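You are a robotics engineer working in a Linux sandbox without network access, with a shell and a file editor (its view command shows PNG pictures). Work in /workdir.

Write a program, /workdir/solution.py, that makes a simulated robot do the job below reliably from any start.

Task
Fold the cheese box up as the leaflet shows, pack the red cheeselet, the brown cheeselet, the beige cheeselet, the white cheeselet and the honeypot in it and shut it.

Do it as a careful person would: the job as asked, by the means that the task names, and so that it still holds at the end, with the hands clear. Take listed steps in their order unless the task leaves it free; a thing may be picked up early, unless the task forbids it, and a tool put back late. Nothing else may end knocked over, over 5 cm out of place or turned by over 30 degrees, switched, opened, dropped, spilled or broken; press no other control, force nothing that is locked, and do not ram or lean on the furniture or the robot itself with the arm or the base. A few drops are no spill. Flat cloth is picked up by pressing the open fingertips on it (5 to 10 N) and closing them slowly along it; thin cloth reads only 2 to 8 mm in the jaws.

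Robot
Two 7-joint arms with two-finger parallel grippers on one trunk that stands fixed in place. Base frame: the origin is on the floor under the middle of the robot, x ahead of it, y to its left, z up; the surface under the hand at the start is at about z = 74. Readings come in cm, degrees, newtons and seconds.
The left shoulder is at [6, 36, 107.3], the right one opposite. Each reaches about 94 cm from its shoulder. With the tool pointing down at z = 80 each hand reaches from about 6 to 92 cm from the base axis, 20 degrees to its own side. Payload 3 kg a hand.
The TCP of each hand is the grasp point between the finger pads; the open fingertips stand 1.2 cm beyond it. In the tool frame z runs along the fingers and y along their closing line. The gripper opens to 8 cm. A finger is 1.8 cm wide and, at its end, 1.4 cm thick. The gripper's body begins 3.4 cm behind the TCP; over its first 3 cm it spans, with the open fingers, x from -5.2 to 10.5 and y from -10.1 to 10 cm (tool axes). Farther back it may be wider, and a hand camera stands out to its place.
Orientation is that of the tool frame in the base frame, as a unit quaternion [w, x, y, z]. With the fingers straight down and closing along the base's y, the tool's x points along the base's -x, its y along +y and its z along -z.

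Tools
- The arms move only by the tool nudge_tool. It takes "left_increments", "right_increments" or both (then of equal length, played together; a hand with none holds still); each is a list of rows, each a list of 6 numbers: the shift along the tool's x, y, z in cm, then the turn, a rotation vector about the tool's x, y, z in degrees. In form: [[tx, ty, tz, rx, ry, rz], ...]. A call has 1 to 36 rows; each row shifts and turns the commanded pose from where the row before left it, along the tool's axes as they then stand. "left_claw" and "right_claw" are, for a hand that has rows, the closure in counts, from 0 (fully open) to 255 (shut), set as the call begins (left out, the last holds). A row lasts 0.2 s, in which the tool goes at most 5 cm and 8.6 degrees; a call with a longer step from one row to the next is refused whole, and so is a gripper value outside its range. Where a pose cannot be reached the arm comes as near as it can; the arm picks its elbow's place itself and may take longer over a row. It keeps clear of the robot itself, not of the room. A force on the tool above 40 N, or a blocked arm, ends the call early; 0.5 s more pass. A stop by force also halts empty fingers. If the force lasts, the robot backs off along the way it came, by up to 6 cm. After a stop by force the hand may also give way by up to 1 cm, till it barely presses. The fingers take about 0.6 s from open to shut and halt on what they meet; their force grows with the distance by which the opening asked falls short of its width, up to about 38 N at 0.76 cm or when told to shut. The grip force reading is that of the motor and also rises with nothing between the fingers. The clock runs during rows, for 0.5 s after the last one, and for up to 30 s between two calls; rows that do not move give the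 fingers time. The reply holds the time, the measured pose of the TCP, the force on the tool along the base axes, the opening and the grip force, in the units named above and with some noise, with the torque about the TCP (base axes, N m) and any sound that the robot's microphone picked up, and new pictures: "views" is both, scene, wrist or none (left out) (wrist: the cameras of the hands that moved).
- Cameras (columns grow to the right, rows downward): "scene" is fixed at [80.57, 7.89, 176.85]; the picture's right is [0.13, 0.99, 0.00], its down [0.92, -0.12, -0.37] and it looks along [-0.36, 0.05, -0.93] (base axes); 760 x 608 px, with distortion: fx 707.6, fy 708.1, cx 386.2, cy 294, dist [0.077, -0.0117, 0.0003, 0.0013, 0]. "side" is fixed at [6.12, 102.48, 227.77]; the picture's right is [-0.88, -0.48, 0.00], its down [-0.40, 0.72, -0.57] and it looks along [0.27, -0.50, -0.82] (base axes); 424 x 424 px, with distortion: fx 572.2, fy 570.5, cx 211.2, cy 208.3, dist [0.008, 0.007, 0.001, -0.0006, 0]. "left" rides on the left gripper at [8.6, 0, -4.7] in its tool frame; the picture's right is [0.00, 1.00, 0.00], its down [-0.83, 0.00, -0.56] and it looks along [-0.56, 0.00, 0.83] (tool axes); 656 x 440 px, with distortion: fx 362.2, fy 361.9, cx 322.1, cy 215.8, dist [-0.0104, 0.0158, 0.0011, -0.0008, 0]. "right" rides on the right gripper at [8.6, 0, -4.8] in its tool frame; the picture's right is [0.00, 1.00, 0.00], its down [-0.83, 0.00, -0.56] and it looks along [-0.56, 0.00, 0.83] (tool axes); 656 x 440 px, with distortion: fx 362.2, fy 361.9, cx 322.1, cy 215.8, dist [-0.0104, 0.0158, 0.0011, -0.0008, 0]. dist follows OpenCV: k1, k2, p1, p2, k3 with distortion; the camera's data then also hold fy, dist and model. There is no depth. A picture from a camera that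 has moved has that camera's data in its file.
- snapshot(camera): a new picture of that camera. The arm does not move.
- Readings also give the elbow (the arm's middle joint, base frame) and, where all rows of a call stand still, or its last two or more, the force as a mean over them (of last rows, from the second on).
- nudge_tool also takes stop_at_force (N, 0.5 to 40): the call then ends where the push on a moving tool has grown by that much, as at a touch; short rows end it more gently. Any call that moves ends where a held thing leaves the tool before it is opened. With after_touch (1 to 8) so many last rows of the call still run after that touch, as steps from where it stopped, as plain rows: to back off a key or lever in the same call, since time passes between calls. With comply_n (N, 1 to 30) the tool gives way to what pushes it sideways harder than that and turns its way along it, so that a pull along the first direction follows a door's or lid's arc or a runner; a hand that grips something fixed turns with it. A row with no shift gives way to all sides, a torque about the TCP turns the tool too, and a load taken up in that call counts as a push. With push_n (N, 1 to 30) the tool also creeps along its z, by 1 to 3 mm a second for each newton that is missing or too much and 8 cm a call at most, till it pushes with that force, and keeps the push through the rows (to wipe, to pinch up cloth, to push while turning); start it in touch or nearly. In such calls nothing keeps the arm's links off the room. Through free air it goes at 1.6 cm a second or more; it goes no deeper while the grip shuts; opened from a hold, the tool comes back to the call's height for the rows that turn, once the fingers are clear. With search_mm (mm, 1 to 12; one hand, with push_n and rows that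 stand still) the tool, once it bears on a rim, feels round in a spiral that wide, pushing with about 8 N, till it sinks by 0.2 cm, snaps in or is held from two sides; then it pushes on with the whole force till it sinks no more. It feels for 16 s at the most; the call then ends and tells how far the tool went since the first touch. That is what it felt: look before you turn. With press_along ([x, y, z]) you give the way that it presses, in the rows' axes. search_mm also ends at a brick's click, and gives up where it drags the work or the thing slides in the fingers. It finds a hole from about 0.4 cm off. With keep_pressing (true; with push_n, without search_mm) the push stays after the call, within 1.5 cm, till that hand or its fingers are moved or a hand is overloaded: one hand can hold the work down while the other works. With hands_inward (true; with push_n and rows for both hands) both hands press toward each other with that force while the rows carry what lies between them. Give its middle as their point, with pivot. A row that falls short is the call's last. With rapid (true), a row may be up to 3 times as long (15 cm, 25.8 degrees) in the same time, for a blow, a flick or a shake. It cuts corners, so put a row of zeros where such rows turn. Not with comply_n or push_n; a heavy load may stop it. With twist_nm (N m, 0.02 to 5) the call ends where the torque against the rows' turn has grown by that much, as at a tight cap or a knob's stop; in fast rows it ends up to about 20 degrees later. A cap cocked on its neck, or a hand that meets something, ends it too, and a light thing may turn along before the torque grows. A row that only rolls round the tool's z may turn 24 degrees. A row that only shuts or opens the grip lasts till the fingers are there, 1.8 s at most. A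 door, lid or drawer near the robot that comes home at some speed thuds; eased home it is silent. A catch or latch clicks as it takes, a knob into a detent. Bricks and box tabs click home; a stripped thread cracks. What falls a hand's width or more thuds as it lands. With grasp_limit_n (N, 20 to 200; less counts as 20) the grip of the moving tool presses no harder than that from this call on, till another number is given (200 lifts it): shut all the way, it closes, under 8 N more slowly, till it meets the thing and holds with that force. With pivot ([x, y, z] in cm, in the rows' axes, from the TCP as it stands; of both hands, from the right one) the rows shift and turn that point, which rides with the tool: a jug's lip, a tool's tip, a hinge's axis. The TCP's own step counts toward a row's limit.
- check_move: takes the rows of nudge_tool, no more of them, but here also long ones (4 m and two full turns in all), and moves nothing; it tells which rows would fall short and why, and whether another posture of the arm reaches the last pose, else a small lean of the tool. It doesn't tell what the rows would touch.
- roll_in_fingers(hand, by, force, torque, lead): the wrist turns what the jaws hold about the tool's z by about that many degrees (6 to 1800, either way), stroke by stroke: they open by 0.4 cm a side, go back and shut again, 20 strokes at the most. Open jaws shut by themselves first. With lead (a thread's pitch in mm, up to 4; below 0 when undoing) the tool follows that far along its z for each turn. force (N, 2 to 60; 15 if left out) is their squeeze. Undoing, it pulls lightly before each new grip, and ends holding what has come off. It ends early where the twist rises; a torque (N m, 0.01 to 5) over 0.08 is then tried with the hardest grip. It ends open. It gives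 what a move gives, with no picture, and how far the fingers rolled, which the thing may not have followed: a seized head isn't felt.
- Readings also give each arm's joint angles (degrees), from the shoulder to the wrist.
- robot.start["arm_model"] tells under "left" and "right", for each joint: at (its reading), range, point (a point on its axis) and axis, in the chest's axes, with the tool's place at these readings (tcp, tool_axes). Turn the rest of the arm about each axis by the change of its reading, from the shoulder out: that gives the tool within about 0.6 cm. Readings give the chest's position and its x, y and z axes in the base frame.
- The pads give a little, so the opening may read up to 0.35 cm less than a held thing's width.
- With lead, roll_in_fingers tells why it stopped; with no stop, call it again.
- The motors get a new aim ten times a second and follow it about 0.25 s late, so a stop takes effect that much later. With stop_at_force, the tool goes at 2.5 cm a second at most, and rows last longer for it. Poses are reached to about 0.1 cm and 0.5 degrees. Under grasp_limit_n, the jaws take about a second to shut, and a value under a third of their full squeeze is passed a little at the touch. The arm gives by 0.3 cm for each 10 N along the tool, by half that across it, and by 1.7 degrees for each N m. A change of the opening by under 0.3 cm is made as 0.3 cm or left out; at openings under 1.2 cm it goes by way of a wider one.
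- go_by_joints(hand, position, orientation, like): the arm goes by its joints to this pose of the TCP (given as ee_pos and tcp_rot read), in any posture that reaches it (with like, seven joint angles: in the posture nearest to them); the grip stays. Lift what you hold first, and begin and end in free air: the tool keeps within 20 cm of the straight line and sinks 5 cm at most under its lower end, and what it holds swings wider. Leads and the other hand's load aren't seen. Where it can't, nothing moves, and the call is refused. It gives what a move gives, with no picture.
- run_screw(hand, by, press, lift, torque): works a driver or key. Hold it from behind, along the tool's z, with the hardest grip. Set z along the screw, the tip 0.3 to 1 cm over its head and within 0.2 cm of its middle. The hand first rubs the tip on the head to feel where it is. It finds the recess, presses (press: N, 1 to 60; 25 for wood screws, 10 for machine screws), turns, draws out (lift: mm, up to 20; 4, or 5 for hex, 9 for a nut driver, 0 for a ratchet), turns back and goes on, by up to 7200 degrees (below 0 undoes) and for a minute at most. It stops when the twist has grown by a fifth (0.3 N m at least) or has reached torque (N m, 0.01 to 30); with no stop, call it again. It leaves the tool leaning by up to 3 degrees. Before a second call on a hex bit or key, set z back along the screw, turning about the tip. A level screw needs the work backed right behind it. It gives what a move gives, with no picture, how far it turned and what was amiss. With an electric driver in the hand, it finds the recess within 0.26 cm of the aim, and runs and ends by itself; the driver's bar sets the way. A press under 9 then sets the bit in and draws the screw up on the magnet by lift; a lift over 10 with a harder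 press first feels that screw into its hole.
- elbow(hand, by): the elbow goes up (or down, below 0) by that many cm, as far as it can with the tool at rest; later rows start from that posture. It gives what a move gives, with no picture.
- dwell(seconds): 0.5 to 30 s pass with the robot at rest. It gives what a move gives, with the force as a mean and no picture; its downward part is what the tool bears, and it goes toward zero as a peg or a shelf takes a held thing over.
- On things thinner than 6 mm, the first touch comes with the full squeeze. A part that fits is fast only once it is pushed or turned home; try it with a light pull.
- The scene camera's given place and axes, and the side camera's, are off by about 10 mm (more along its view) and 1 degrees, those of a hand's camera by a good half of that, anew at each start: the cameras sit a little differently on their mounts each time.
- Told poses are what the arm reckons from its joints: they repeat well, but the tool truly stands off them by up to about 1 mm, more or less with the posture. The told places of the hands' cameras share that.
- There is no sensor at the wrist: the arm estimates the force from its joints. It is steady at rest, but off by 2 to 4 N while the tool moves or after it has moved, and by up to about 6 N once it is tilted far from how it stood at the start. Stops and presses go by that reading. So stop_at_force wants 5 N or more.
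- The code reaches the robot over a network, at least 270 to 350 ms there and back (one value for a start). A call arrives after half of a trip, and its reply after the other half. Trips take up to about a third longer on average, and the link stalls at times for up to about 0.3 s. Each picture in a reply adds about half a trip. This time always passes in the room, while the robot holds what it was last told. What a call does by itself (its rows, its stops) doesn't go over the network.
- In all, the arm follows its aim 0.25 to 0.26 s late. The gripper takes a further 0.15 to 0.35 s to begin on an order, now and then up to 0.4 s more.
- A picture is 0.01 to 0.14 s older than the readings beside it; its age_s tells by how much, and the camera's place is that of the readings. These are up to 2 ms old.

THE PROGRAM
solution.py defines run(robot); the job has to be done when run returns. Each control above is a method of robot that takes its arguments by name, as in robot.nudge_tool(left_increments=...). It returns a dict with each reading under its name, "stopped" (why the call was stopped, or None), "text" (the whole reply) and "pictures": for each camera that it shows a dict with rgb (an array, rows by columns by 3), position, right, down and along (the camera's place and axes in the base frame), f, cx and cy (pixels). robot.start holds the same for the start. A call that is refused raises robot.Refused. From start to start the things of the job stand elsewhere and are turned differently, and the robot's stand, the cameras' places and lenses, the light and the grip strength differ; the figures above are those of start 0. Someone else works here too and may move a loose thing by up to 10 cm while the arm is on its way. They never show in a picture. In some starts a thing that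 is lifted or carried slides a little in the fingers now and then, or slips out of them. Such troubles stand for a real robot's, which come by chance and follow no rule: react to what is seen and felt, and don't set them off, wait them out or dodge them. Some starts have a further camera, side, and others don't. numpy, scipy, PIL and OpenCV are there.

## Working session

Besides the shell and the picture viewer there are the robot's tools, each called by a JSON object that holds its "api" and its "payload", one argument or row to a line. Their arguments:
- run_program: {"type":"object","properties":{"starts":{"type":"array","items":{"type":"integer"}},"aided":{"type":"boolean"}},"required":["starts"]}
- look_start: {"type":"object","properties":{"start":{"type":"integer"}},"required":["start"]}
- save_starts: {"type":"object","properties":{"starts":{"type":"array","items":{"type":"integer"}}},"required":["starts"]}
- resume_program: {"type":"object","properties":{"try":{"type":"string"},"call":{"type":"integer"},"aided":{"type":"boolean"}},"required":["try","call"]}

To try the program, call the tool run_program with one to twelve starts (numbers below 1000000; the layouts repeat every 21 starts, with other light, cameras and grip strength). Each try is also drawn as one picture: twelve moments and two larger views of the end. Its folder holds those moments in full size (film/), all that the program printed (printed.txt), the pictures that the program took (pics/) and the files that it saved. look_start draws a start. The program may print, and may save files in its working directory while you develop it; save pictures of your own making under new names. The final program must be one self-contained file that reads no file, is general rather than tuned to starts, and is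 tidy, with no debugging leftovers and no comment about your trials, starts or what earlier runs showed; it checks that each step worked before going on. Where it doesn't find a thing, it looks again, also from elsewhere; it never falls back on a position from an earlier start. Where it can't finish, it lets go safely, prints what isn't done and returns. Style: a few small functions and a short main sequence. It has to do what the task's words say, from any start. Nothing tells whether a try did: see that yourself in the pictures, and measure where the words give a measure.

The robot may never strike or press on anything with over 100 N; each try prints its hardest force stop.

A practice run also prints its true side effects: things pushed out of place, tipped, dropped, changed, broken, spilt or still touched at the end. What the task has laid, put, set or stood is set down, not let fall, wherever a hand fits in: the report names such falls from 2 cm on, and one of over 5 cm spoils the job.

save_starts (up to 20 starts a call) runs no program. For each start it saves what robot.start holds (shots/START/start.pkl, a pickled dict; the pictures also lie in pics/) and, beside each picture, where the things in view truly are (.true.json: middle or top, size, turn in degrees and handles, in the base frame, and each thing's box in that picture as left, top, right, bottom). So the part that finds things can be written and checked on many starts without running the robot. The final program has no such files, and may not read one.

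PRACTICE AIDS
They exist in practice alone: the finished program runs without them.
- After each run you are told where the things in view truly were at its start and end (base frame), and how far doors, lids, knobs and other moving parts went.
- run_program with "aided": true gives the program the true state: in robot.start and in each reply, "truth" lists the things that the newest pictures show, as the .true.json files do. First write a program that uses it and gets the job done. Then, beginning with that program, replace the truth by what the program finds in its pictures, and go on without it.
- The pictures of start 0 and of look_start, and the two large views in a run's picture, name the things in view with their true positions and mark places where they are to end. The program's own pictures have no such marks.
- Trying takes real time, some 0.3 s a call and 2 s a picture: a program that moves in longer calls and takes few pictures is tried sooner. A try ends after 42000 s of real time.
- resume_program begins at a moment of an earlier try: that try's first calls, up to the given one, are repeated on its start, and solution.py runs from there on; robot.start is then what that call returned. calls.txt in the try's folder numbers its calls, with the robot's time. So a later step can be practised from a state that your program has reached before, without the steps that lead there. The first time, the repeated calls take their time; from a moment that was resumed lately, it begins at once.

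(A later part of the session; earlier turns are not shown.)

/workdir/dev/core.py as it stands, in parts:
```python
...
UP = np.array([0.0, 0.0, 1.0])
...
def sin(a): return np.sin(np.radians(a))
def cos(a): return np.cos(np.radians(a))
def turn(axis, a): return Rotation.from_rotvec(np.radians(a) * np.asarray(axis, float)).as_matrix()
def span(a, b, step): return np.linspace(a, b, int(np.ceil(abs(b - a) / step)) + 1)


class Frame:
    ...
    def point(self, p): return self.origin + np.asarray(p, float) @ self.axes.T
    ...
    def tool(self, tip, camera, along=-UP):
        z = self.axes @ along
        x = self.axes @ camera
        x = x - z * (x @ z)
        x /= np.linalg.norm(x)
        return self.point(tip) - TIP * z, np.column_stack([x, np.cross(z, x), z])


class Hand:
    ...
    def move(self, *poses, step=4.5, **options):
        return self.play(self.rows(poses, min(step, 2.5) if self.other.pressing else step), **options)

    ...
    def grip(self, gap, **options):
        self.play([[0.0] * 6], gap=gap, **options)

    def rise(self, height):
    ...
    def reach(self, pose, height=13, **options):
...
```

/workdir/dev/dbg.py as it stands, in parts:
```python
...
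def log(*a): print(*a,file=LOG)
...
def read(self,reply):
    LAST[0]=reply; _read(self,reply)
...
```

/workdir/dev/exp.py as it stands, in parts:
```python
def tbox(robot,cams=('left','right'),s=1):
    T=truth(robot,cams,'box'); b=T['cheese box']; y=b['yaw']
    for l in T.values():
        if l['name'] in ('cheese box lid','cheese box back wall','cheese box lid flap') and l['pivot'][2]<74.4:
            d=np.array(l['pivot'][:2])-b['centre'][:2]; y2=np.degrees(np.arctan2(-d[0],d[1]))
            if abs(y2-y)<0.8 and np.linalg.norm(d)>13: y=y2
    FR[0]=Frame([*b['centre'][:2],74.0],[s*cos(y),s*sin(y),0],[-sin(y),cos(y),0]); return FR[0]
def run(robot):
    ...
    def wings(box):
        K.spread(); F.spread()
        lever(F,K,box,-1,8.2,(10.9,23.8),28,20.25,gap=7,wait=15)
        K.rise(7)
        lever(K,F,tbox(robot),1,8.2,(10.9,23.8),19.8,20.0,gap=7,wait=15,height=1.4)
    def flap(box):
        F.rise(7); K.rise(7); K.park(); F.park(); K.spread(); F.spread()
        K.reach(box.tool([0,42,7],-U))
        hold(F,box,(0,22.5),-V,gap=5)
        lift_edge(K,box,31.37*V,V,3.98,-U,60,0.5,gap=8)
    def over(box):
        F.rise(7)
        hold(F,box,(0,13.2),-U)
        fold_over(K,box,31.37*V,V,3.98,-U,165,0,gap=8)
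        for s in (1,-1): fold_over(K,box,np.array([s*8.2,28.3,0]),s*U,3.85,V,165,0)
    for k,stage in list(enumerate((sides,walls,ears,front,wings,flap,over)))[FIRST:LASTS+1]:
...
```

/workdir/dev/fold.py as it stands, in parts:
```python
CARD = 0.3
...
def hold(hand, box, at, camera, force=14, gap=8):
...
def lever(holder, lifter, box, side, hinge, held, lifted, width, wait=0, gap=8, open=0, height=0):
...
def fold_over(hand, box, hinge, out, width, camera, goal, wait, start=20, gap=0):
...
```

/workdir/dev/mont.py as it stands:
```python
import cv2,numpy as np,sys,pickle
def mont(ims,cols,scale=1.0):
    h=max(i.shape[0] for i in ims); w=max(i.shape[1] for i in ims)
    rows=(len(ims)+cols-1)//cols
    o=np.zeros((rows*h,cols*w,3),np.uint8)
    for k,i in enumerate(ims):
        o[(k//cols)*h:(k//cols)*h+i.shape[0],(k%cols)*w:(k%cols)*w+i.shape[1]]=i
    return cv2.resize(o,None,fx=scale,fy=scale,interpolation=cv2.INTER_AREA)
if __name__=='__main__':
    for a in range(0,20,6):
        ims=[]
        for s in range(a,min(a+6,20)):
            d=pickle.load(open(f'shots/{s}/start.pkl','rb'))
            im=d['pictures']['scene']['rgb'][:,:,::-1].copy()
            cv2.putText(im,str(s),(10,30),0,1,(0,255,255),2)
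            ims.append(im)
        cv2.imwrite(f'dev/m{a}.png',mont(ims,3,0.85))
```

```bash
cd /workdir; grep -n -i -E "heard|click" runs/046_start15/log.txt runs/046_start15/calls.txt runs/046_start15/printed.txt | cut -c1-300; tail -22 runs/046_start15/log.txt | cut -c1-250; tail -30 runs/046_start15/calls.txt | cut -c1-200
```

```text
runs/046_start15/log.txt:132:t476.6 R 17 tip [ 0.1  -8.72  5.31] err [0.1  0.07 0.81] r0.4 F [0.53 0.36 3.  ] g0.00 E [ 34 -38 124] oF [0.31 0.07 0.6 ] STOP row 17 (right hand): the force on the tool changed by as much as ['heard: click, click']
t460.2 R 5 tip [ 0.09 -8.76  1.53] err [0.09 0.03 0.33] r0.8 F [-0.01 -2.41 10.  ] g0.94 E [ 35 -37 122] oF [-0.43  0.84  0.1 ]  
RES -3 0.94 38.2
   TRUTH -3 [53.3, 5.6, 74.1] 5.0 0 FW=90.5 IW=105.9 LBE=80.7 LFE=90.0 LS=88.5 RBE=75.5 RFE=90.0 RS=88.5 WT=74.4
t462.4 R 4 tip [ 0.08 -8.86  1.57] err [ 0.07 -0.05  0.36] r0.3 F [ 0.07 -3.82 11.4 ] g0.92 E [ 35 -41 120] oF [-0.13  0.81  0.3 ]  
RES 8 0.92 38.8
   TRUTH 8 [53.2, 5.5, 75.3] 5.0 7 BW=-2.5 FW=89.9 IW=107.8 LBE=80.7 LFE=89.6 RBE=75.5 RFE=89.6 RS=88.5 WT=72.4
t464.9 R 5 tip [ 0.09 -8.72  1.53] err [0.08 0.06 0.33] r1.0 F [0.39 1.07 7.1 ] g0.94 E [ 35 -37 121] oF [0.63 0.35 0.  ]  
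RES -3 0.94 38.9
   TRUTH -3 [53.2, 5.6, 74.1] 5.0 0 FW=90.5 IW=105.6 LBE=80.7 LFE=90.0 LS=88.6 RBE=75.5 RFE=90.0 RS=88.6 WT=74.6
t466.5 R 1 tip [ 0.09 -8.75  1.54] err [0.09 0.05 0.34] r0.1 F [0.73 2.65 6.3 ] g0.92 E [ 35 -38 121] oF [0.73 0.34 0.3 ]  
t468.8 R 1 tip [ 0.07 -8.78  1.53] err [0.06 0.02 0.33] r0.3 F [0.  1.2 0.5] g4.02 E [ 35 -38 121] oF [0.63 0.35 0.2 ]  
RES open 4.02 0.1
   TRUTH open [53.2, 5.4, 74.2] 5.0 0 FW=89.6 IW=103.7 LBE=80.7 LFE=89.6 LS=88.5 RBE=75.5 RFE=89.6 RS=88.5 WT=75.2
t470.5 R 2 tip [ 0.07 -8.83  7.1 ] err [ 0.07 -0.04  0.1 ] r0.2 F [ 1.15  0.5  -0.4 ] g4.02 E [ 33 -39 125] oF [ 0.49 -0.14  0.3 ]  
t472.2 R 1 tip [ 0.05 -8.82  7.1 ] err [ 0.05 -0.02  0.1 ] r0.3 F [0.87 0.83 0.2 ] g0.00 E [ 33 -39 125] oF [ 0.18 -0.22  0.5 ]  
t476.6 R 17 tip [ 0.1  -8.72  5.31] err [0.1  0.07 0.81] r0.4 F [0.53 0.36 3.  ] g0.00 E [ 34 -38 124] oF [0.31 0.07 0.6 ] STOP row 17 (right hand): the force on the tool changed by as much as ['heard: click, click']
t478.3 R 4 tip [ 0.11 -8.63  5.23] err [-0.    0.09 -0.08] r0.5 F [-0.66 -1.85 20.6 ] g0.00 E [ 34 -38 124] oF [ 0.29 -0.13  0.7 ]  
   TRUTH pressed [53.2, 5.4, 74.1] 5.0 0 FW=90.5 IW=93.9 LBE=80.7 LFE=90.6 LS=89.0 RBE=75.5 RFE=90.6 RS=89.0 WT=85.2
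t480.0 R 2 tip [-0.05 -8.82  5.88] err [-0.15 -0.19 -0.85] r0.7 F [-0.11  1.01  0.8 ] g0.00 E [ 34 -38 124] oF [0.15 0.59 0.1 ]  
t481.1 R 1 tip [-0.03 -8.83  6.93] err [ 0.02 -0.01 -0.07] r0.0 F [0.03 0.4  1.4 ] g0.00 E [ 33 -38 125] oF [0.28 0.98 0.3 ]  
RES END call 194
   TRUTH end [53.2, 5.4, 74.2] 5.0 0 BW=-0.0 FW=89.4 IW=93.5 LBE=80.7 LFE=89.6 LS=89.0 RBE=75.5 RFE=89.6 RS=89.0 WT=85.6
168 442.6 s snapshot
169 447.9 s nudge_tool
170 448.2 s snapshot
171 449.7 s nudge_tool
172 451.2 s nudge_tool
173 452.7 s nudge_tool
174 453.1 s snapshot
175 455.1 s nudge_tool
176 455.4 s snapshot
177 457.7 s nudge_tool
178 458.1 s snapshot
179 460.2 s nudge_tool
180 460.6 s snapshot
181 462.4 s nudge_tool
182 462.8 s snapshot
183 464.9 s nudge_tool
184 465.2 s snapshot
185 466.5 s nudge_tool
186 468.8 s nudge_tool
187 469.1 s snapshot
188 470.5 s nudge_tool
189 472.2 s nudge_tool
190 476.6 s nudge_tool
191 478.3 s nudge_tool
192 478.6 s snapshot
193 480.0 s nudge_tool
194 481.1 s nudge_tool
195 481.4 s snapshot
196 482.0 s snapshot
197 482.5 s snapshot
```

```bash
cd /workdir; sed -i 's/^BASE,FIRST,LASTS=.*/BASE,FIRST,LASTS=194,4,6/' dev/exp.py; sed -i 's/s\/STOP row.\*\/STOP\//s\/STOP row[^[]*\/STOP \//' dev/cl; cat dev/cl; dev/mk
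```

```text
#!/bin/bash
/workdir/dev/lg | sed -E 's/ E \[[^]]*\]//; s/ [A-Z]+=-?[01]\.[0-9]//g; s/STOP row.*limit.*/LIMIT/; s/STOP row[^[]*/STOP /; s/ err \[[^]]*\] r[0-9.]*//; s/  +/ /g; s/\[ /[/g' | cut -c1-${1:-130}
```

{"api": "resume_program", "payload": {
  "try": "046_start15",
  "call": 194,
  "aided": true
}}

```text
start 15: the program crashed; ended at 515 s after 17 calls; force stops 0; side effects: pw box right dust is still touched; pw box left dust is still touched; picture: runs/047_start15/film.png
truly, at the start (base frame, cm): cheese box middle [51.5, 5.8, 74.1], turned 3.0 degrees; red cheeselet middle [44.6, 47.6, 75.2], turned 106.0 degrees; cheese box inside top [51.5, 6.0, 74.3], turned 3.0 degrees; brown cheeselet middle [63.6, 48.2, 75.2], turned 24.0 degrees; beige cheeselet middle [75.3, 31.6, 75.2], turned 150.0 degrees; white cheeselet middle [60.9, -23.9, 75.2], turned -144.0 degrees; honeypot middle [79.2, -22.6, 75.5], turned 165.0 degrees; cheese box wall top middle [52.1, -8.6, 74.1], turned to -0.0 degrees (shut 90.0, open 0.0); cheese box front wall middle [52.0, -5.8, 74.1], turned to -0.0 degrees (shut 90.0, open 0.0); cheese box inner wall middle [52.2, -11.3, 74.1], turned to 0.0 degrees (shut 90.0, open 0.0); cheese box left front ear middle [40.9, -6.4, 74.1], turned to -0.0 degrees (shut 90.0, open 0.0); cheese box left lid wing middle [40.4, 28.4, 74.1], turned to 0.0 degrees (shut 90.0, open 0.0); cheese box left side middle [40.4, 5.3, 74.1], turned to 0.0 degrees (shut 90.0, open 0.0); cheese box right front ear middle [63.1, -5.4, 74.1], turned to -0.0 degrees (shut 90.0, open 0.0); cheese box lid middle [50.5, 28.5, 74.1], turned to 0.0 degrees (shut 90.0, open 0.0); cheese box lid flap middle [50.0, 39.1, 74.1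], turned to 0.0 degrees (shut 90.0, open 0.0)
truly, at the end (base frame, cm): cheese box middle [53.1, 5.5, 74.2], turned 5.0 degrees; red cheeselet middle [44.6, 47.6, 75.2], turned 106.0 degrees; cheese box inside top [53.1, 5.7, 74.3], turned 5.0 degrees; brown cheeselet middle [63.6, 48.2, 75.2], turned 24.0 degrees; beige cheeselet middle [75.3, 31.6, 75.2], turned 150.0 degrees; white cheeselet middle [60.9, -23.9, 75.2], turned -144.0 degrees; honeypot middle [79.2, -22.6, 75.5], turned 165.0 degrees; cheese box left lid wing middle [41.1, 27.6, 74.1], turned to -0.0 degrees (shut 90.0, open 0.0); cheese box right lid wing middle [61.2, 29.3, 74.2], turned to -0.0 degrees (shut 90.0, open 0.0); cheese box lid middle [51.2, 28.1, 74.2], turned to 0.0 degrees (shut 90.0, open 0.0); cheese box lid flap middle [50.2, 38.7, 74.2], turned to 0.5 degrees (shut 90.0, open 0.0); cheese box left back ear middle [46.4, 14.2, 76.6], turned to 80.7 degrees (shut 90.0, open 0.0); cheese box back wall middle [52.1, 17.1, 74.2], turned to -0.0 degrees (shut 90.0, open 0.0); cheese box right back ear middle [58.3, 15.5, 76.6], turned to 75.5 degrees (shut 90.0, open 0.0); cheese box left side middle [44.5, 4.7, 76.6], turned to 89.0 degrees (shut 90.0, open 0.0); cheese box right side middle [61.8, 6.3, 76.6], turned to 89.0 degrees (shut 90.0, open 0.0)
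truly, parts that move: cheese box wall top turns from 90 (shut) to 0 (open) degrees: -0 at the start, -0 to 98.2 on the way, 85.6 at the end; cheese box front wall turns from 90 (shut) to 0 (open) degrees: -0 at the start, -0 to 92.7 on the way, 89.4 at the end; cheese box inner wall turns from 90 (shut) to 0 (open) degrees: 0 at the start, 0 to 107.8 on the way, 93.5 at the end; cheese box left front ear turns from 90 (shut) to 0 (open) degrees: -0 at the start, -1.2 to 142.3 on the way, 89.6 at the end; cheese box left lid wing turns from 90 (shut) to 0 (open) degrees: 0 at the start, 0 to 1.4 on the way, -0 at the end; cheese box left side turns from 90 (shut) to 0 (open) degrees: 0 at the start, 0 to 93.9 on the way, 89 at the end; cheese box right front ear turns from 90 (shut) to 0 (open) degrees: -0 at the start, -1.3 to 142.3 on the way, 89.6 at the end; cheese box lid turns from 90 (shut) to 0 (open) degrees: 0 at the start, -2 to 0.9 on the way, 0 at the end
Traceback (most recent call last):
  File "solution.py", line 363, in run
    stage(tbox(robot,('scene',) if k==0 else ('left','right')) if k else FR.__setitem__(0,Frame([51.5,5.8,74.0],[cos(2.5),sin(2.5),0],[-sin(2.5),cos(2.5),0])) or FR[0])
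    ~~~~~^^^^^^^^^^^^^^^^^^^^^^^^^^^^^^^^^^^^^^^^^^^^^^^^^^^^^^^^^^^^^^^^^^^^^^^^^^^^^^^^^^^^^^^^^^^^^^^^^^^^^^^^^^^^^^^^^^^^^^^^^^^^^^^^^^^^^^^^^^^^^^^^^^^^^^^^^^^^^^^
  File "solution.py", line 348, in wings
    lever(F,K,box,-1,8.2,(10.9,23.8),28,20.25,gap=7,wait=15)
    ~~~~~^^^^^^^^^^^^^^^^^^^^^^^^^^^^^^^^^^^^^^^^^^^^^^^^^^^
  File "solution.py", line 239, in lever
    lift_edge(lifter, box, np.array([side * hinge, lifted, 0]), -side * U, width, lifter.outward, 55, 0.3 + 0.2 * height, wait=wait, gap=open, height=height)
    ~~~~~~~~~^^^^^^^^^^^^^^^^^^^^^^^^^^^^^^^^^^^^^^^^^^^^^^^^^^^^^^^^^^^^^^^^^^^^^^^^^^^^^^^^^^^^^^^^^^^^^^^^^^^^^^^^^^^^^^^^^^^^^^^^^^^^^^^^^^^^^^^^^^^^^^^^
  File "solution.py", line 229, in lift_edge
    hand.move(*[at(a, preload) for a in (*span(step, 10, step), *span(12, top, 3))])
    ~~~~~~~~~^^^^^^^^^^^^^^^^^^^^^^^^^^^^^^^^^^^^^^^^^^^^^^^^^^^^^^^^^^^^^^^^^^^^^^^
  File "solution.py", line 91, in move
    return self.play(self.rows(poses, min(step, 2.5) if self.other.pressing else step), **options)
                     ~~~~~~~~~^^^^^^^^^^^^^^^^^^^^^^^^^^^^^^^^^^^^^^^^^^^^^^^^^^^^^^^^
  File "solution.py", line 183, in rows
    if m<0.05: raise Failed('hands would touch')
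               ^^^^^^^^^^^^^^^^^^^^^^^^^^^^^^^^^
<run_path>.Failed: hands would touch
```

```bash
cd /workdir; dev/ev | sed -E 's/ (FW|IW|WT|LFE|RFE|LS|RS)=[0-9.]+//g' | cut -c1-200
```

```text
RES STAGE 4 wings call 194
box [53.2, 5.4] 5.0 0 LBE=80.7 RBE=75.5 | 
RES off 0.08
RES CLEARANCE 0.0 left [ 4.7  28.07 17.5 ]
<run_path>.Failed: hands would touch
```

```bash
cd /workdir; sed -i 's/28,20.25,gap=7,wait=15/28,20.25,gap=7,wait=15,open=6/; s/19.8,20.0,gap=7,wait=15,height=1.4/19.8,20.0,gap=7,wait=15,height=1.4,open=6/' dev/exp.py; dev/mk; cat > dev/e2 <<'E'
#!/bin/bash
/workdir/dev/ev | sed -E 's/ (FW|IW|WT|LFE|RFE|LS|RS)=[0-9.]+//g' | cut -c1-200
E
chmod +x dev/e2
```

```text
(no output)
```

{"api": "resume_program", "payload": {
  "try": "046_start15",
  "call": 194,
  "aided": true
}}

```text
start 15: the program ran to its end; ended at 756 s after 114 calls; force stops 0; side effects: none; picture: runs/048_start15/film.png
truly, at the start (base frame, cm): cheese box middle [51.5, 5.8, 74.1], turned 3.0 degrees; red cheeselet middle [44.6, 47.6, 75.2], turned 106.0 degrees; cheese box inside top [51.5, 6.0, 74.3], turned 3.0 degrees; brown cheeselet middle [63.6, 48.2, 75.2], turned 24.0 degrees; beige cheeselet middle [75.3, 31.6, 75.2], turned 150.0 degrees; white cheeselet middle [60.9, -23.9, 75.2], turned -144.0 degrees; honeypot middle [79.2, -22.6, 75.5], turned 165.0 degrees; cheese box wall top middle [52.1, -8.6, 74.1], turned to -0.0 degrees (shut 90.0, open 0.0); cheese box front wall middle [52.0, -5.8, 74.1], turned to -0.0 degrees (shut 90.0, open 0.0); cheese box inner wall middle [52.2, -11.3, 74.1], turned to 0.0 degrees (shut 90.0, open 0.0); cheese box left front ear middle [40.9, -6.4, 74.1], turned to -0.0 degrees (shut 90.0,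 open 0.0); cheese box left lid wing middle [40.4, 28.4, 74.1], turned to 0.0 degrees (shut 90.0, open 0.0); cheese box left side middle [40.4, 5.3, 74.1], turned to 0.0 degrees (shut 90.0, open 0.0); cheese box right front ear middle [63.1, -5.4, 74.1], turned to -0.0 degrees (shut 90.0, open 0.0); cheese box lid middle [50.5, 28.5, 74.1], turned to 0.0 degrees (shut 90.0, open 0.0); cheese box lid flap middle [50.0, 39.1, 74.1], turned to 0.0 degrees (shut 90.0, open 0.0)
truly, at the end (base frame, cm): cheese box middle [53.4, 5.3, 74.2], turned 8.0 degrees; red cheeselet middle [44.6, 47.6, 75.2], turned 106.0 degrees; cheese box inside top [53.4, 5.4, 74.3], turned 8.0 degrees; brown cheeselet middle [63.6, 48.2, 75.2], turned 24.0 degrees; beige cheeselet middle [75.3, 31.6, 75.2], turned 150.0 degrees; white cheeselet middle [60.9, -23.9, 75.2], turned -144.0 degrees; honeypot middle [79.2, -22.6, 75.5], turned 165.0 degrees; cheese box back wall middle [51.8, 16.8, 74.2], turned to -0.0 degrees (shut 90.0, open 0.0); cheese box right back ear middle [58.0, 15.6, 76.6], turned to 75.4 degrees (shut 90.0, open 0.0); cheese box left back ear middle [46.2, 13.6, 76.6], turned to 80.6 degrees (shut 90.0, open 0.0); cheese box left lid wing middle [40.2, 26.7, 74.5], turned to 11.0 degrees (shut 90.0, open 0.0); cheese box lid flap middle [48.9, 36.5, 76.2], turned to 85.9 degrees (shut 90.0, open 0.0); cheese box lid middle [50.2, 27.8, 74.1], turned to 0.0 degrees (shut 90.0, open 0.0); cheese box right lid wing middle [58.8, 29.4, 76.0], turned to 72.5 degrees (shut 90.0, open 0.0); cheese box right side middle [62.0, 6.5, 76.6], turned to 89.0 degrees (shut 90.0, open 0.0); cheese box left side middle [44.8, 4.0, 76.6], turned to 89.0 degrees (shut 90.0, open 0.0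)
truly, parts that move: cheese box wall top turns from 90 (shut) to 0 (open) degrees: -0 at the start, -0 to 85.6 on the way, 85.6 at the end; cheese box front wall turns from 90 (shut) to 0 (open) degrees: -0 at the start, -0 to 89.4 on the way, 89.4 at the end; cheese box inner wall turns from 90 (shut) to 0 (open) degrees: 0 at the start, 0 to 93.5 on the way, 93.5 at the end; cheese box left front ear turns from 90 (shut) to 0 (open) degrees: -0 at the start, -0 to 89.6 on the way, 89.6 at the end; cheese box left lid wing turns from 90 (shut) to 0 (open) degrees: 0 at the start, 0 to 52 on the way, 11 at the end; cheese box left side turns from 90 (shut) to 0 (open) degrees: 0 at the start, 0 to 89 on the way, 89 at the end; cheese box right front ear turns from 90 (shut) to 0 (open) degrees: -0 at the start, -0 to 89.6 on the way, 89.6 at the end; cheese box lid turns from 90 (shut) to 0 (open) degrees: 0 at the start, -0.9 to 0.4 on the way, 0 at the end
```

```bash
cd /workdir; dev/e2
```

```text
RES STAGE 4 wings call 194
box [53.2, 5.4] 5.0 0 LBE=80.7 RBE=75.5 | 
RES off 0.25
lifted [49.8, 5.2, 81.0] 6.0 53 LBE=80.7 LLW=52.0 RBE=75.5 RLW=3.5 | L 8.1 28.2 16.5 F 6 1 5
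rest [53.2, 5.5] 6.0 0 LBE=80.7 LLW=20.6 RBE=75.5 | R -10.9 23.6 7.0 F 1 1 1
box [53.2, 5.5] 6.0 0 LBE=80.7 LLW=20.6 RBE=75.5 | 
RES off 0.27
t589.5 R 24 tip [-12.49 19.69 9.62] F [-2.94 0.79 1.4 ] g5.96 oF [4.59 0.65 14.6 ] ['right hand out of reach, approached as far as the arm can: row 16 (row 16: the arm would meet the other arm; short 
lifted [54.1, 5.6] 6.0 25 LBE=80.7 LLW=44.1 RBE=75.4 RLW=22.7 | R -16.2 19.8 0.1 F -12 -1 4
t606.9 R 14 tip [-12.49 19.7 9.63] F [-2.61 1.06 1.6 ] g5.96 oF [4.32 0.98 14.7 ] ['right hand out of reach, approached as far as the arm can: row 1 (row 1: the arm would meet the other arm; short by 
rest [53.0, 5.5] 6.0 0 LBE=80.7 LLW=26.7 RBE=75.4 RLW=6.4 | L 10.7 24.0 7.0 F -1 -0 1
RES STAGE 5 flap call 241
box [53.0, 5.5] 6.0 0 LBE=80.7 LLW=26.7 RBE=75.4 RLW=6.4 | 
RES off 0.12
lifted [53.1, 5.3] 6.0 0 LBE=80.7 LLW=26.7 FLAP=52.7 RBE=75.4 RLW=6.4 | L -0.1 39.0 3.2 F -2 10 9
RES STAGE 6 over call 269
box [53.1, 5.4] 6.0 0 LBE=80.7 LLW=26.7 FLAP=25.2 RBE=75.4 RLW=6.4 | R 0.0 22.5 7.0 F -0 1 1
40 [53.1, 5.4] 6.0 0 LBE=80.7 LLW=26.7 FLAP=41.0 RBE=75.4 RLW=6.4 | L 0.0 40.0 1.4 F -1 3 -1
over [53.1, 5.4] 6.0 0 LBE=80.6 LLW=26.7 FLAP=160.6 RBE=75.4 RLW=6.4 | L 0.0 34.0 1.2 F 0 2 1
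rest [53.1, 5.4] 6.0 0 LBE=80.6 LLW=26.7 FLAP=85.9 RBE=75.4 RLW=6.4 | L 0.0 38.8 7.0 F 0 -1 0
40 [53.1, 5.4] 6.0 0 LBE=80.6 LLW=26.6 FLAP=85.9 RBE=75.4 RLW=21.4 | L 12.9 28.5 1.3 F 6 4 -1
over [53.3, 5.3] 8.0 0 LBE=80.6 LLW=26.6 FLAP=85.9 RBE=75.4 RLW=137.2 | L 7.1 28.2 1.4 F 0 0 11
rest [53.4, 5.3] 9.0 0 LBE=80.6 LLW=26.6 FLAP=85.9 RBE=75.4 RLW=72.5 | L 11.7 28.3 7.0 F 2 -1 -0
40 [53.4, 5.3] 8.0 0 LBE=80.6 LLW=11.0 FLAP=85.9 RBE=75.4 RLW=72.5 | L -12.6 28.2 1.4 F 0 -1 0
over [53.4, 5.3] 8.0 0 LBE=80.6 LLW=11.0 FLAP=85.9 RBE=75.4 RLW=72.5 | L -6.8 28.2 1.0 F -0 1 1
rest [53.4, 5.3] 8.0 0 LBE=80.6 LLW=11.0 FLAP=85.9 RBE=75.4 RLW=72.5 | L -11.5 28.2 6.9 F 2 -0 0
RES END call 305
end [53.4, 5.3] 8.0 0 LBE=80.6 LLW=11.0 FLAP=85.9 RBE=75.4 RLW=72.5 | R 0.0 13.0 6.9 F 1 -1 -1
RES CLEARANCE 0.5 left [-0.11 38.6   4.22]
RES CLEARANCE 0.5 left [-0.11 40.74  3.45]
```

```bash
cd /workdir; cat >> dev/fold.py <<'E'


def tip_tray(F, K, box, side, top=58, wait=15):
    """Crease the wing on this side: K holds it down while F tips the box about its hinge."""
    p, r = box.tool([-side * 4.5, -8.8, 3.0], -U, side * sin(15) * U - cos(15) * UP)
    F.reach((p + 3.5 * UP, r), gap=3, height=7)
    F.move((p, r), step=1)
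    F.grip(0); log('RES grip', F.gap)
    hold(K, box, (side * 10.9, 23.8), side * U, gap=7)
    pivot = box.point([side * 8.2, 0, CARD / 2])
    def at(a):
        spin = turn(np.cross(-side * box.axes @ U, UP), a)
        return pivot + spin @ (p - pivot + 0.6 * sin(a) / cos(a) * UP), spin @ r
    F.move(*[at(a) for a in span(0, top, 3)])
    F.robot.dwell(seconds=wait)
    TR(K, 'tipped')
    F.move(*[at(a) for a in span(top, 24, 3)])
    K.rise(7)
    F.move(*[at(a) for a in span(24, 0, 3)])
    F.grip(3)
    F.rise(7)
    TR(K, 'rest')
E
python3 - <<'E'
s=open('/workdir/dev/exp.py').read()
a=s.index("        lever(F,K,box,-1,8.2"); b=s.index("    def flap")
s=s[:a]+"        for s in (-1,1): tip_tray(F,K,tbox(robot),s)\n"+s[b:]
s=s.replace("for s in (1,-1): fold_over(K,box,np.array([s*8.2,28.3,0]),s*U,3.85,V,165,0)","for s in (1,-1): fold_over(K,tbox(robot),np.array([s*8.2,28.3,0]),s*U,3.85,V,165,0)")
open('/workdir/dev/exp.py','w').write(s)
E
dev/mk
```

```text
(no output)
```

{"api": "resume_program", "payload": {
  "try": "046_start15",
  "call": 194,
  "aided": true
}}

```text
start 15: the program crashed; ended at 512 s after 17 calls; force stops 1, the hardest at 40 N; side effects: pw box front is still touched; pw box inner is still touched; pw box left dust is still touched; picture: runs/049_start15/film.png
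truly, at the start (base frame, cm): cheese box middle [51.5, 5.8, 74.1], turned 3.0 degrees; red cheeselet middle [44.6, 47.6, 75.2], turned 106.0 degrees; cheese box inside top [51.5, 6.0, 74.3], turned 3.0 degrees; brown cheeselet middle [63.6, 48.2, 75.2], turned 24.0 degrees; beige cheeselet middle [75.3, 31.6, 75.2], turned 150.0 degrees; white cheeselet middle [60.9, -23.9, 75.2], turned -144.0 degrees; honeypot middle [79.2, -22.6, 75.5], turned 165.0 degrees; cheese box wall top middle [52.1, -8.6, 74.1], turned to -0.0 degrees (shut 90.0, open 0.0); cheese box front wall middle [52.0, -5.8, 74.1], turned to -0.0 degrees (shut 90.0, open 0.0); cheese box inner wall middle [52.2, -11.3, 74.1], turned to 0.0 degrees (shut 90.0, open 0.0); cheese box left front ear middle [40.9, -6.4, 74.1], turned to -0.0 degrees (shut 90.0, open 0.0); cheese box left lid wing middle [40.4, 28.4, 74.1], turned to 0.0 degrees (shut 90.0, open 0.0); cheese box left side middle [40.4, 5.3, 74.1], turned to 0.0 degrees (shut 90.0, open 0.0); cheese box right front ear middle [63.1, -5.4, 74.1], turned to -0.0 degrees (shut 90.0, open 0.0); cheese box lid middle [50.5, 28.5, 74.1], turned to 0.0 degrees (shut 90.0, open 0.0); cheese box lid flap middle [50.0, 39.1, 74.1], turned to 0.0 degrees (shut 90.0, open 0.0)
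truly, at the end (base frame, cm): cheese box middle [49.4, 4.9, 81.0], turned 3.0 degrees; red cheeselet middle [44.6, 47.6, 75.2], turned 106.0 degrees; cheese box inside top [49.3, 5.0, 81.1], turned 3.0 degrees; brown cheeselet middle [63.6, 48.2, 75.2], turned 24.0 degrees; beige cheeselet middle [75.3, 31.6, 75.2], turned 150.0 degrees; white cheeselet middle [60.9, -23.9, 75.2], turned -144.0 degrees; honeypot middle [79.2, -22.6, 75.5], turned 165.0 degrees; cheese box left lid wing middle [41.1, 27.5, 74.4], turned to 45.8 degrees (shut 90.0, open 0.0); cheese box wall top middle [46.1, -4.2, 84.0], turned to 85.1 degrees (shut 90.0, open 0.0); cheese box inner wall middle [47.9, -3.7, 82.5], turned to 95.4 degrees (shut 90.0, open 0.0); cheese box front wall middle [48.0, -4.4, 82.4], turned to 89.7 degrees (shut 90.0, open 0.0); cheese box lid middle [48.0, 27.6, 81.0], turned to -0.5 degrees (shut 90.0, open 0.0); cheese box right side middle [52.8, 5.1, 89.3], turned to 89.0 degrees (shut 90.0, open 0.0); cheese box lid flap middle [47.4, 38.2, 81.1], turned to 0.5 degrees (shut 90.0, open 0.0); cheese box left back ear middle [43.2, 13.8, 77.8], turned to 80.7 degrees (shut 90.0, open 0.0); cheese box back wall middle [48.7, 16.5, 81.0], turned to 0.1 degrees (shut 90.0, open 0.0)
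truly, parts that move: cheese box wall top turns from 90 (shut) to 0 (open) degrees: -0 at the start, -0 to 85.6 on the way, 85.1 at the end; cheese box front wall turns from 90 (shut) to 0 (open) degrees: -0 at the start, -0 to 89.8 on the way, 89.7 at the end; cheese box inner wall turns from 90 (shut) to 0 (open) degrees: 0 at the start, 0 to 95.4 on the way, 95.4 at the end; cheese box left front ear turns from 90 (shut) to 0 (open) degrees: -0 at the start, -0 to 89.6 on the way, 89.6 at the end; cheese box left lid wing turns from 90 (shut) to 0 (open) degrees: 0 at the start, 0 to 45.8 on the way, 45.8 at the end; cheese box left side turns from 90 (shut) to 0 (open) degrees: 0 at the start, 0 to 89 on the way, 89 at the end; cheese box right front ear turns from 90 (shut) to 0 (open) degrees: -0 at the start, -0 to 89.6 on the way, 89.6 at the end; cheese box lid turns from 90 (shut) to 0 (open) degrees: 0 at the start, -0.5 to 0 on the way, -0.5 at the end
Traceback (most recent call last):
  File "solution.py", line 383, in run
    stage(tbox(robot,('scene',) if k==0 else ('left','right')) if k else FR.__setitem__(0,Frame([51.5,5.8,74.0],[cos(2.5),sin(2.5),0],[-sin(2.5),cos(2.5),0])) or FR[0])
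    ~~~~~^^^^^^^^^^^^^^^^^^^^^^^^^^^^^^^^^^^^^^^^^^^^^^^^^^^^^^^^^^^^^^^^^^^^^^^^^^^^^^^^^^^^^^^^^^^^^^^^^^^^^^^^^^^^^^^^^^^^^^^^^^^^^^^^^^^^^^^^^^^^^^^^^^^^^^^^^^^^^^^
  File "solution.py", line 370, in wings
    for s in (-1,1): tip_tray(F,K,tbox(robot),s)
                     ~~~~~~~~^^^^^^^^^^^^^^^^^^^
  File "solution.py", line 326, in tip_tray
    F.move(*[at(a) for a in span(0, top, 3)])
    ~~~~~~^^^^^^^^^^^^^^^^^^^^^^^^^^^^^^^^^^^
  File "solution.py", line 91, in move
    return self.play(self.rows(poses, min(step, 2.5) if self.other.pressing else step), **options)
           ~~~~~~~~~^^^^^^^^^^^^^^^^^^^^^^^^^^^^^^^^^^^^^^^^^^^^^^^^^^^^^^^^^^^^^^^^^^^^^^^^^^^^^^
  File "solution.py", line 145, in play
    if "limit" in (self.reply["stopped"] or ""): raise Failed(self.reply["stopped"])
                                                 ^^^^^^^^^^^^^^^^^^^^^^^^^^^^^^^^^^^
<run_path>.Failed: stopped in row 21 (right hand): the force on the tool passed its limit at 40 N (the readings are from after the stop); the commanded pose is now the measured one
```

```bash
cd /workdir; dev/e2
```

```text
RES STAGE 4 wings call 194
box [53.2, 5.4] 5.0 0 LBE=80.7 RBE=75.5 | 
box [53.2, 5.4] 5.0 0 RBE=75.5 | R -0.0 -8.9 16.1 F -0 -0 1
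RES grip 0.95
t512.2 R 21 tip [-3.31 -9.09 12.13] F [2.03 -0.88 2.6 ] g0.95 oF [1.57 -0.44 2.5 ] LIMIT
<run_path>.Failed: stopped in row 21 (right hand): the force on the tool passed its limit at 40 N (the readings are from after the stop); the commanded pose is now the measured one
```

```bash
cd /workdir; tail -12 runs/049_start15/log.txt | cut -c1-280; python3 dev/mont.py 2>&1 | head -3; ls runs/049_start15/film
```

```text
t487.6 R 3 tip [-0.02 -8.86 16.11] err [ 0.06 -0.05  0.11] r0.0 F [-0.42 -0.16  0.9 ] g0.00 E [ 30 -40 129] oF [-0.99  0.19 -0.3 ]  
   TRUTH box [53.2, 5.4, 74.2] 5.0 0 BW=-0.0 FW=89.4 IW=93.5 LFE=89.6 LS=89.0 LID=0.0 FLAP=0.5 RBE=75.5 RLW=1.3 WT=85.6
t493.5 R 8 tip [ 4.54 -8.84  6.33] err [ 0.04 -0.04 -0.17] r0.3 F [0.35 0.57 0.7 ] g3.00 E [ 36 -36 120] oF [-0.16  0.52 -0.3 ]  
t495.2 R 4 tip [ 4.54 -8.86  2.8 ] err [ 0.04 -0.06 -0.2 ] r0.2 F [1.04 1.62 0.9 ] g3.00 E [ 37 -36 119] oF [-0.86  0.48 -0.7 ]  
t496.6 R 1 tip [ 4.54 -8.89  2.82] err [ 0.05 -0.09 -0.18] r0.1 F [0.83 1.43 0.8 ] g0.95 E [ 37 -36 119] oF [-0.88  0.28 -0.8 ]  
RES grip 0.95
t500.0 L 8 tip [-10.84  23.77   1.  ] err [ 0.06 -0.03  0.  ] r0.3 F [ 1.3  -0.01 -0.8 ] g7.00 E [ 24  48 132] oF [-0.28  1.43  0.3 ]  
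t502.5 L 11 tip [-10.87  23.8    0.26] err [0.03 0.   0.76] r0.3 F [0.03 0.3  0.6 ] g7.00 E [ 24  49 131] oF [-0.61  1.06  0.9 ] STOP row 8 (left hand): the force on the tool changed by as much as w 
t504.1 L 4 tip [-10.85  23.8    0.24] err [ 0.01 -0.   -0.02] r0.2 F [-1.35  1.82 13.4 ] g7.01 E [ 24  49 131] oF [0.09 1.1  0.6 ]  
t505.6 L 3 tip [-10.85  23.8    0.23] err [ 0.04 -0.04 -0.03] r0.2 F [-1.44  1.93 14.1 ] g7.01 E [ 24  49 131] oF [-0.13  0.81  0.3 ]  
t507.1 L 3 tip [-10.85  23.8    0.24] err [ 0.07 -0.08 -0.02] r0.3 F [ 1.26  0.69 13.3 ] g7.01 E [ 24  48 131] oF [-0.3   1.23  0.4 ]  
t512.2 R 21 tip [-3.31 -9.09 12.13] err [ 1.48 -0.28 -0.73] r5.6 F [ 2.03 -0.88  2.6 ] g0.95 E [ 25 -35 134] oF [ 1.57 -0.44  2.5 ] STOP row 21 (right hand): the force on the tool passed its limit at 4 
00_480s.png
01_480s.png
02_480s.png
03_506s.png
04_506s.png
05_506s.png
06_506s.png
07_506s.png
08_506s.png
09_512s.png
10_512s.png
11_512s.png
```

View /workdir/runs/049_start15/film.png

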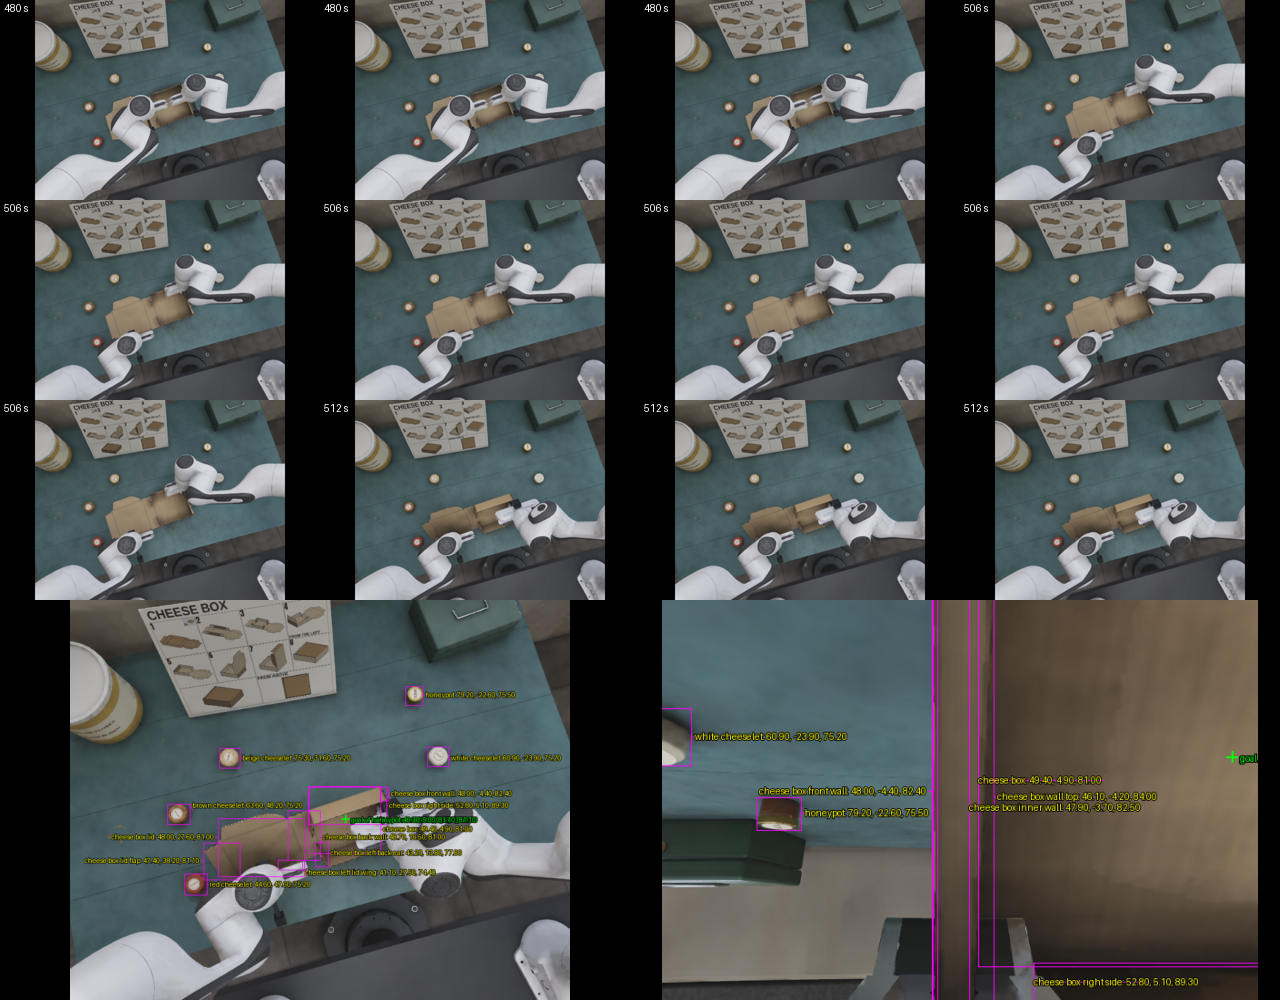

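```bash
cd /workdir; python3 - <<'E'
s=open('/workdir/dev/fold.py').read()
s=s.replace("    F.move(*[at(a) for a in span(0, top, 3)])\n","    for b in range(0, 60, 10):\n        F.move(*[at(a) for a in span(b + 2, b + 10, 2)]); log('RES', F.reply['right_joint angles'], F.reply['right_moment'], K.reply['left_ft_force'], F.reply['left_ft_force']); TR(K, b + 10)\n")
open('/workdir/dev/fold.py','w').write(s)
E
dev/mk
```

```text
(no output)
```

{"api": "resume_program", "payload": {
  "try": "046_start15",
  "call": 194,
  "aided": true
}}

```text
start 15: the program ran to its end; ended at 760 s after 141 calls; force stops 0; side effects: none; picture: runs/050_start15/film.png
truly, at the start (base frame, cm): cheese box middle [51.5, 5.8, 74.1], turned 3.0 degrees; red cheeselet middle [44.6, 47.6, 75.2], turned 106.0 degrees; cheese box inside top [51.5, 6.0, 74.3], turned 3.0 degrees; brown cheeselet middle [63.6, 48.2, 75.2], turned 24.0 degrees; beige cheeselet middle [75.3, 31.6, 75.2], turned 150.0 degrees; white cheeselet middle [60.9, -23.9, 75.2], turned -144.0 degrees; honeypot middle [79.2, -22.6, 75.5], turned 165.0 degrees; cheese box wall top middle [52.1, -8.6, 74.1], turned to -0.0 degrees (shut 90.0, open 0.0); cheese box front wall middle [52.0, -5.8, 74.1], turned to -0.0 degrees (shut 90.0, open 0.0); cheese box inner wall middle [52.2, -11.3, 74.1], turned to 0.0 degrees (shut 90.0, open 0.0); cheese box left front ear middle [40.9, -6.4, 74.1], turned to -0.0 degrees (shut 90.0, open 0.0); cheese box left lid wing middle [40.4, 28.4, 74.1], turned to 0.0 degrees (shut 90.0, open 0.0); cheese box left side middle [40.4, 5.3, 74.1], turned to 0.0 degrees (shut 90.0, open 0.0); cheese box right front ear middle [63.1, -5.4, 74.1], turned to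 -0.0 degrees (shut 90.0, open 0.0); cheese box lid middle [50.5, 28.5, 74.1], turned to 0.0 degrees (shut 90.0, open 0.0); cheese box lid flap middle [50.0, 39.1, 74.1], turned to 0.0 degrees (shut 90.0, open 0.0)
truly, at the end (base frame, cm): cheese box middle [53.1, 5.2, 74.2], turned 4.0 degrees; red cheeselet middle [44.6, 47.6, 75.2], turned 106.0 degrees; cheese box inside top [53.1, 5.4, 74.3], turned 4.0 degrees; brown cheeselet middle [63.6, 48.2, 75.2], turned 24.0 degrees; beige cheeselet middle [75.3, 31.6, 75.2], turned 150.0 degrees; white cheeselet middle [60.9, -23.9, 75.2], turned -144.0 degrees; honeypot middle [79.2, -22.6, 75.5], turned 165.0 degrees; cheese box back wall middle [52.3, 16.8, 74.2], turned to -0.0 degrees (shut 90.0, open 0.0); cheese box left back ear middle [46.5, 14.0, 76.6], turned to 80.6 degrees (shut 90.0, open 0.0); cheese box right back ear middle [58.5, 15.1, 76.6], turned to 75.4 degrees (shut 90.0, open 0.0); cheese box left lid wing middle [41.4, 27.5, 74.3], turned to 3.2 degrees (shut 90.0, open 0.0); cheese box lid middle [51.5, 27.9, 74.1], turned to 0.0 degrees (shut 90.0, open 0.0); cheese box lid flap middle [50.9, 36.6, 76.2], turned to 86.5 degrees (shut 90.0, open 0.0); cheese box right lid wing middle [59.9, 28.8, 76.0], turned to 82.1 degrees (shut 90.0, open 0.0); cheese box left side middle [44.4, 4.6, 76.6], turned to 88.9 degrees (shut 90.0, open 0.0); cheese box right side middle [61.8, 5.8, 76.6], turned to 88.9 degrees (shut 90.0, open 0.0)
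truly, parts that move: cheese box wall top turns from 90 (shut) to 0 (open) degrees: -0 at the start, -0 to 85.6 on the way, 83.2 at the end; cheese box front wall turns from 90 (shut) to 0 (open) degrees: -0 at the start, -0 to 89.7 on the way, 89.5 at the end; cheese box inner wall turns from 90 (shut) to 0 (open) degrees: 0 at the start, 0 to 97.1 on the way, 95.9 at the end; cheese box left front ear turns from 90 (shut) to 0 (open) degrees: -0 at the start, -0 to 89.6 on the way, 89.6 at the end; cheese box left lid wing turns from 90 (shut) to 0 (open) degrees: 0 at the start, 0 to 54.9 on the way, 3.2 at the end; cheese box left side turns from 90 (shut) to 0 (open) degrees: 0 at the start, 0 to 89 on the way, 88.9 at the end; cheese box right front ear turns from 90 (shut) to 0 (open) degrees: -0 at the start, -0 to 89.6 on the way, 89.6 at the end; cheese box lid turns from 90 (shut) to 0 (open) degrees: 0 at the start, 0 to 5.1 on the way, 0 at the end
```

```bash
cd /workdir; dev/e2 | sed -E 's/ (LBE|RBE)=[0-9.]+//g'
```

```text
RES STAGE 4 wings call 194
box [53.2, 5.4] 5.0 0 | 
box [53.2, 5.4] 5.0 0 | R -0.0 -8.9 16.1 F -0 -0 1
RES grip 0.95
RES [-13.5, 52.1, 50.0, 105.1, -46.8, 52.7, 54.7] [-0.02, -0.09, -0.2] [-0.9, 1.7, 13.2] [-1.4, 1.5, 13.1]
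10 [53.0, 5.4] 5.0 10 LLW=8.7 | R 3.8 -8.9 5.1 F 0 1 -0
RES [-14.5, 43.8, 48.9, 114.6, -54.1, 42.1, 63.3] [-0.01, 0.03, -0.09] [-0.9, 1.7, 13.2] [-1.6, 1.7, 13.9]
20 [52.6, 5.3] 5.0 20 LLW=17.7 | R 2.7 -8.9 7.2 F 1 0 1
RES [-13.6, 35.8, 46.8, 122.4, -65.0, 33.5, 76.0] [0.14, 0.16, -0.24] [-0.9, 1.7, 13.2] [-1.5, -0.2, 12.1]
30 [51.9, 5.3] 5.0 30 LLW=26.9 | R 1.2 -8.9 9.1 F 2 -2 0
RES [-9.8, 27.9, 42.6, 128.4, -80.3, 27.4, 93.9] [0.32, 0.05, -0.25] [-0.9, 1.7, 13.2] [-1.5, -0.2, 12.5]
40 [51.0, 5.2] 4.0 40 LLW=36.3 | R -0.5 -8.9 10.8 F 2 -0 1
RES [-6.4, 21.7, 41.1, 133.1, -98.5, 27.9, 115.2] [0.26, 0.08, -0.13] [-0.9, 1.7, 13.2] [-1.3, -0.3, 12.1]
50 [49.8, 5.0, 80.8] 4.0 50 LLW=45.8 | R -2.7 -8.9 12.1 F 3 -1 2
RES [-37.1, 46.7, 77.2, 141.9, -120.8, 61.4, 118.9] [0.56, 0.28, -0.01] [-0.9, 1.7, 13.2] [-2.0, 2.8, 15.1]
60 [48.3, 4.9, 81.6] 3.0 59 LLW=54.9 | R -5.1 -8.9 13.0 F 2 -5 3
tipped [48.3, 4.9, 81.6] 3.0 59 LLW=54.7 | 
rest [53.1, 5.4] 5.0 0 LLW=23.5 | R 4.6 -8.9 6.9 F 0 0 1
box [53.1, 5.4] 5.0 0 LLW=23.5 | 
RES grip 0.95
RES [-32.1, 62.4, 68.7, 123.7, -82.1, 57.1, 80.1] [-0.11, -0.2, -0.06] [-1.6, 0.3, 13.4] [-1.9, 0.6, 14.6]
10 [53.2, 5.4] 5.0 10 RLW=8.8 | R -3.8 -8.8 5.1 F 2 2 0
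RES [-31.6, 65.1, 71.9, 117.0, -69.2, 65.3, 70.2] [-0.23, -0.36, -0.1] [-1.6, 0.3, 13.4] [-2.0, 0.6, 15.7]
20 [53.6, 5.5] 5.0 19 RLW=17.5 | R -2.8 -8.8 7.2 F 0 1 -0
RES [-28.6, 67.7, 73.3, 107.2, -58.2, 75.1, 61.8] [-0.07, 0.08, 0.17] [-1.6, 0.3, 13.4] [1.4, -0.8, 14.7]
30 [54.4, 5.5] 6.0 29 RLW=26.7 | R -1.2 -8.9 9.2 F -3 -1 2
RES [-23.5, 70.9, 73.6, 94.4, -50.0, 86.5, 55.7] [-0.11, -0.24, 0.26] [-1.6, 0.3, 13.4] [1.1, -0.8, 14.4]
40 [55.3, 5.6] 6.0 40 RLW=36.1 | R 0.6 -8.9 10.8 F -4 2 3
RES [-15.4, 73.9, 71.6, 77.4, -42.8, 98.9, 49.9] [-0.2, -0.24, 0.23] [-1.6, 0.3, 13.4] [0.6, -1.1, 14.9]
50 [56.5, 5.7, 80.9] 6.0 50 BW=-2.0 LID=2.6 RLW=45.7 | R 2.7 -8.9 12.1 F -3 3 2
RES [-1.7, 79.0, 67.8, 50.3, -37.9, 115.1, 42.6] [-0.19, -0.26, 0.46] [-1.6, 0.3, 13.4] [1.9, 0.0, 13.0]
60 [58.0, 5.8, 81.7] 7.0 59 BW=-4.0 LID=5.1 RLW=54.3 | R 5.2 -8.9 13.1 F -3 4 2
tipped [58.0, 5.8, 81.7] 7.0 59 BW=-4.0 LID=4.9 RLW=54.3 | 
rest [53.2, 5.4] 5.0 0 RLW=23.4 | R -4.5 -8.9 6.9 F 1 0 -0
RES STAGE 5 flap call 263
box [53.2, 5.4] 5.0 0 RLW=23.4 | 
RES off 0.13
lifted [53.2, 5.2] 5.0 0 FLAP=53.7 RLW=23.4 | L -0.0 39.0 3.2 F -1 10 8
RES STAGE 6 over call 292
box [53.2, 5.3] 5.0 0 FLAP=25.5 RLW=23.4 | R -0.0 22.4 7.0 F 0 1 2
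40 [53.2, 5.3] 5.0 0 FLAP=42.6 RLW=23.4 | L 0.0 39.9 1.4 F 2 1 -1
over [53.2, 5.3] 5.0 0 FLAP=160.6 RLW=23.4 | L 0.0 34.0 1.1 F -1 5 3
rest [53.2, 5.3] 5.0 0 FLAP=86.5 RLW=23.4 | L -0.1 38.8 7.0 F 1 -1 0
box [53.2, 5.3] 5.0 0 FLAP=86.5 RLW=23.4 | 
40 [53.2, 5.3] 5.0 0 FLAP=86.5 RLW=38.8 | L 12.7 28.3 1.4 F 1 2 0
over [53.2, 5.4] 6.0 0 FLAP=86.5 RLW=154.6 | L 7.0 28.2 1.3 F -1 2 8
rest [53.2, 5.4] 6.0 0 FLAP=86.5 RLW=82.1 | L 11.7 28.3 7.0 F 1 0 1
box [53.2, 5.4] 6.0 0 FLAP=86.5 RLW=82.1 | 
40 [53.2, 5.2] 4.0 0 LLW=16.6 FLAP=86.5 RLW=82.1 | L -12.8 28.3 1.3 F -8 5 -0
over [53.2, 5.2] 4.0 0 LLW=3.2 FLAP=86.5 RLW=82.1 | L -6.9 28.3 1.0 F 1 1 0
rest [53.2, 5.2] 4.0 0 LLW=3.2 FLAP=86.5 RLW=82.1 | L -11.6 28.3 7.0 F 0 1 -0
RES END call 332
end [53.1, 5.2] 4.0 0 LLW=3.2 FLAP=86.5 RLW=82.1 | R -0.2 13.1 7.0 F -1 1 0
RES CLEARANCE 0.5 left [ 0.   34.01  2.29]
RES CLEARANCE 0.5 left [ 0.   38.87  3.67]
```

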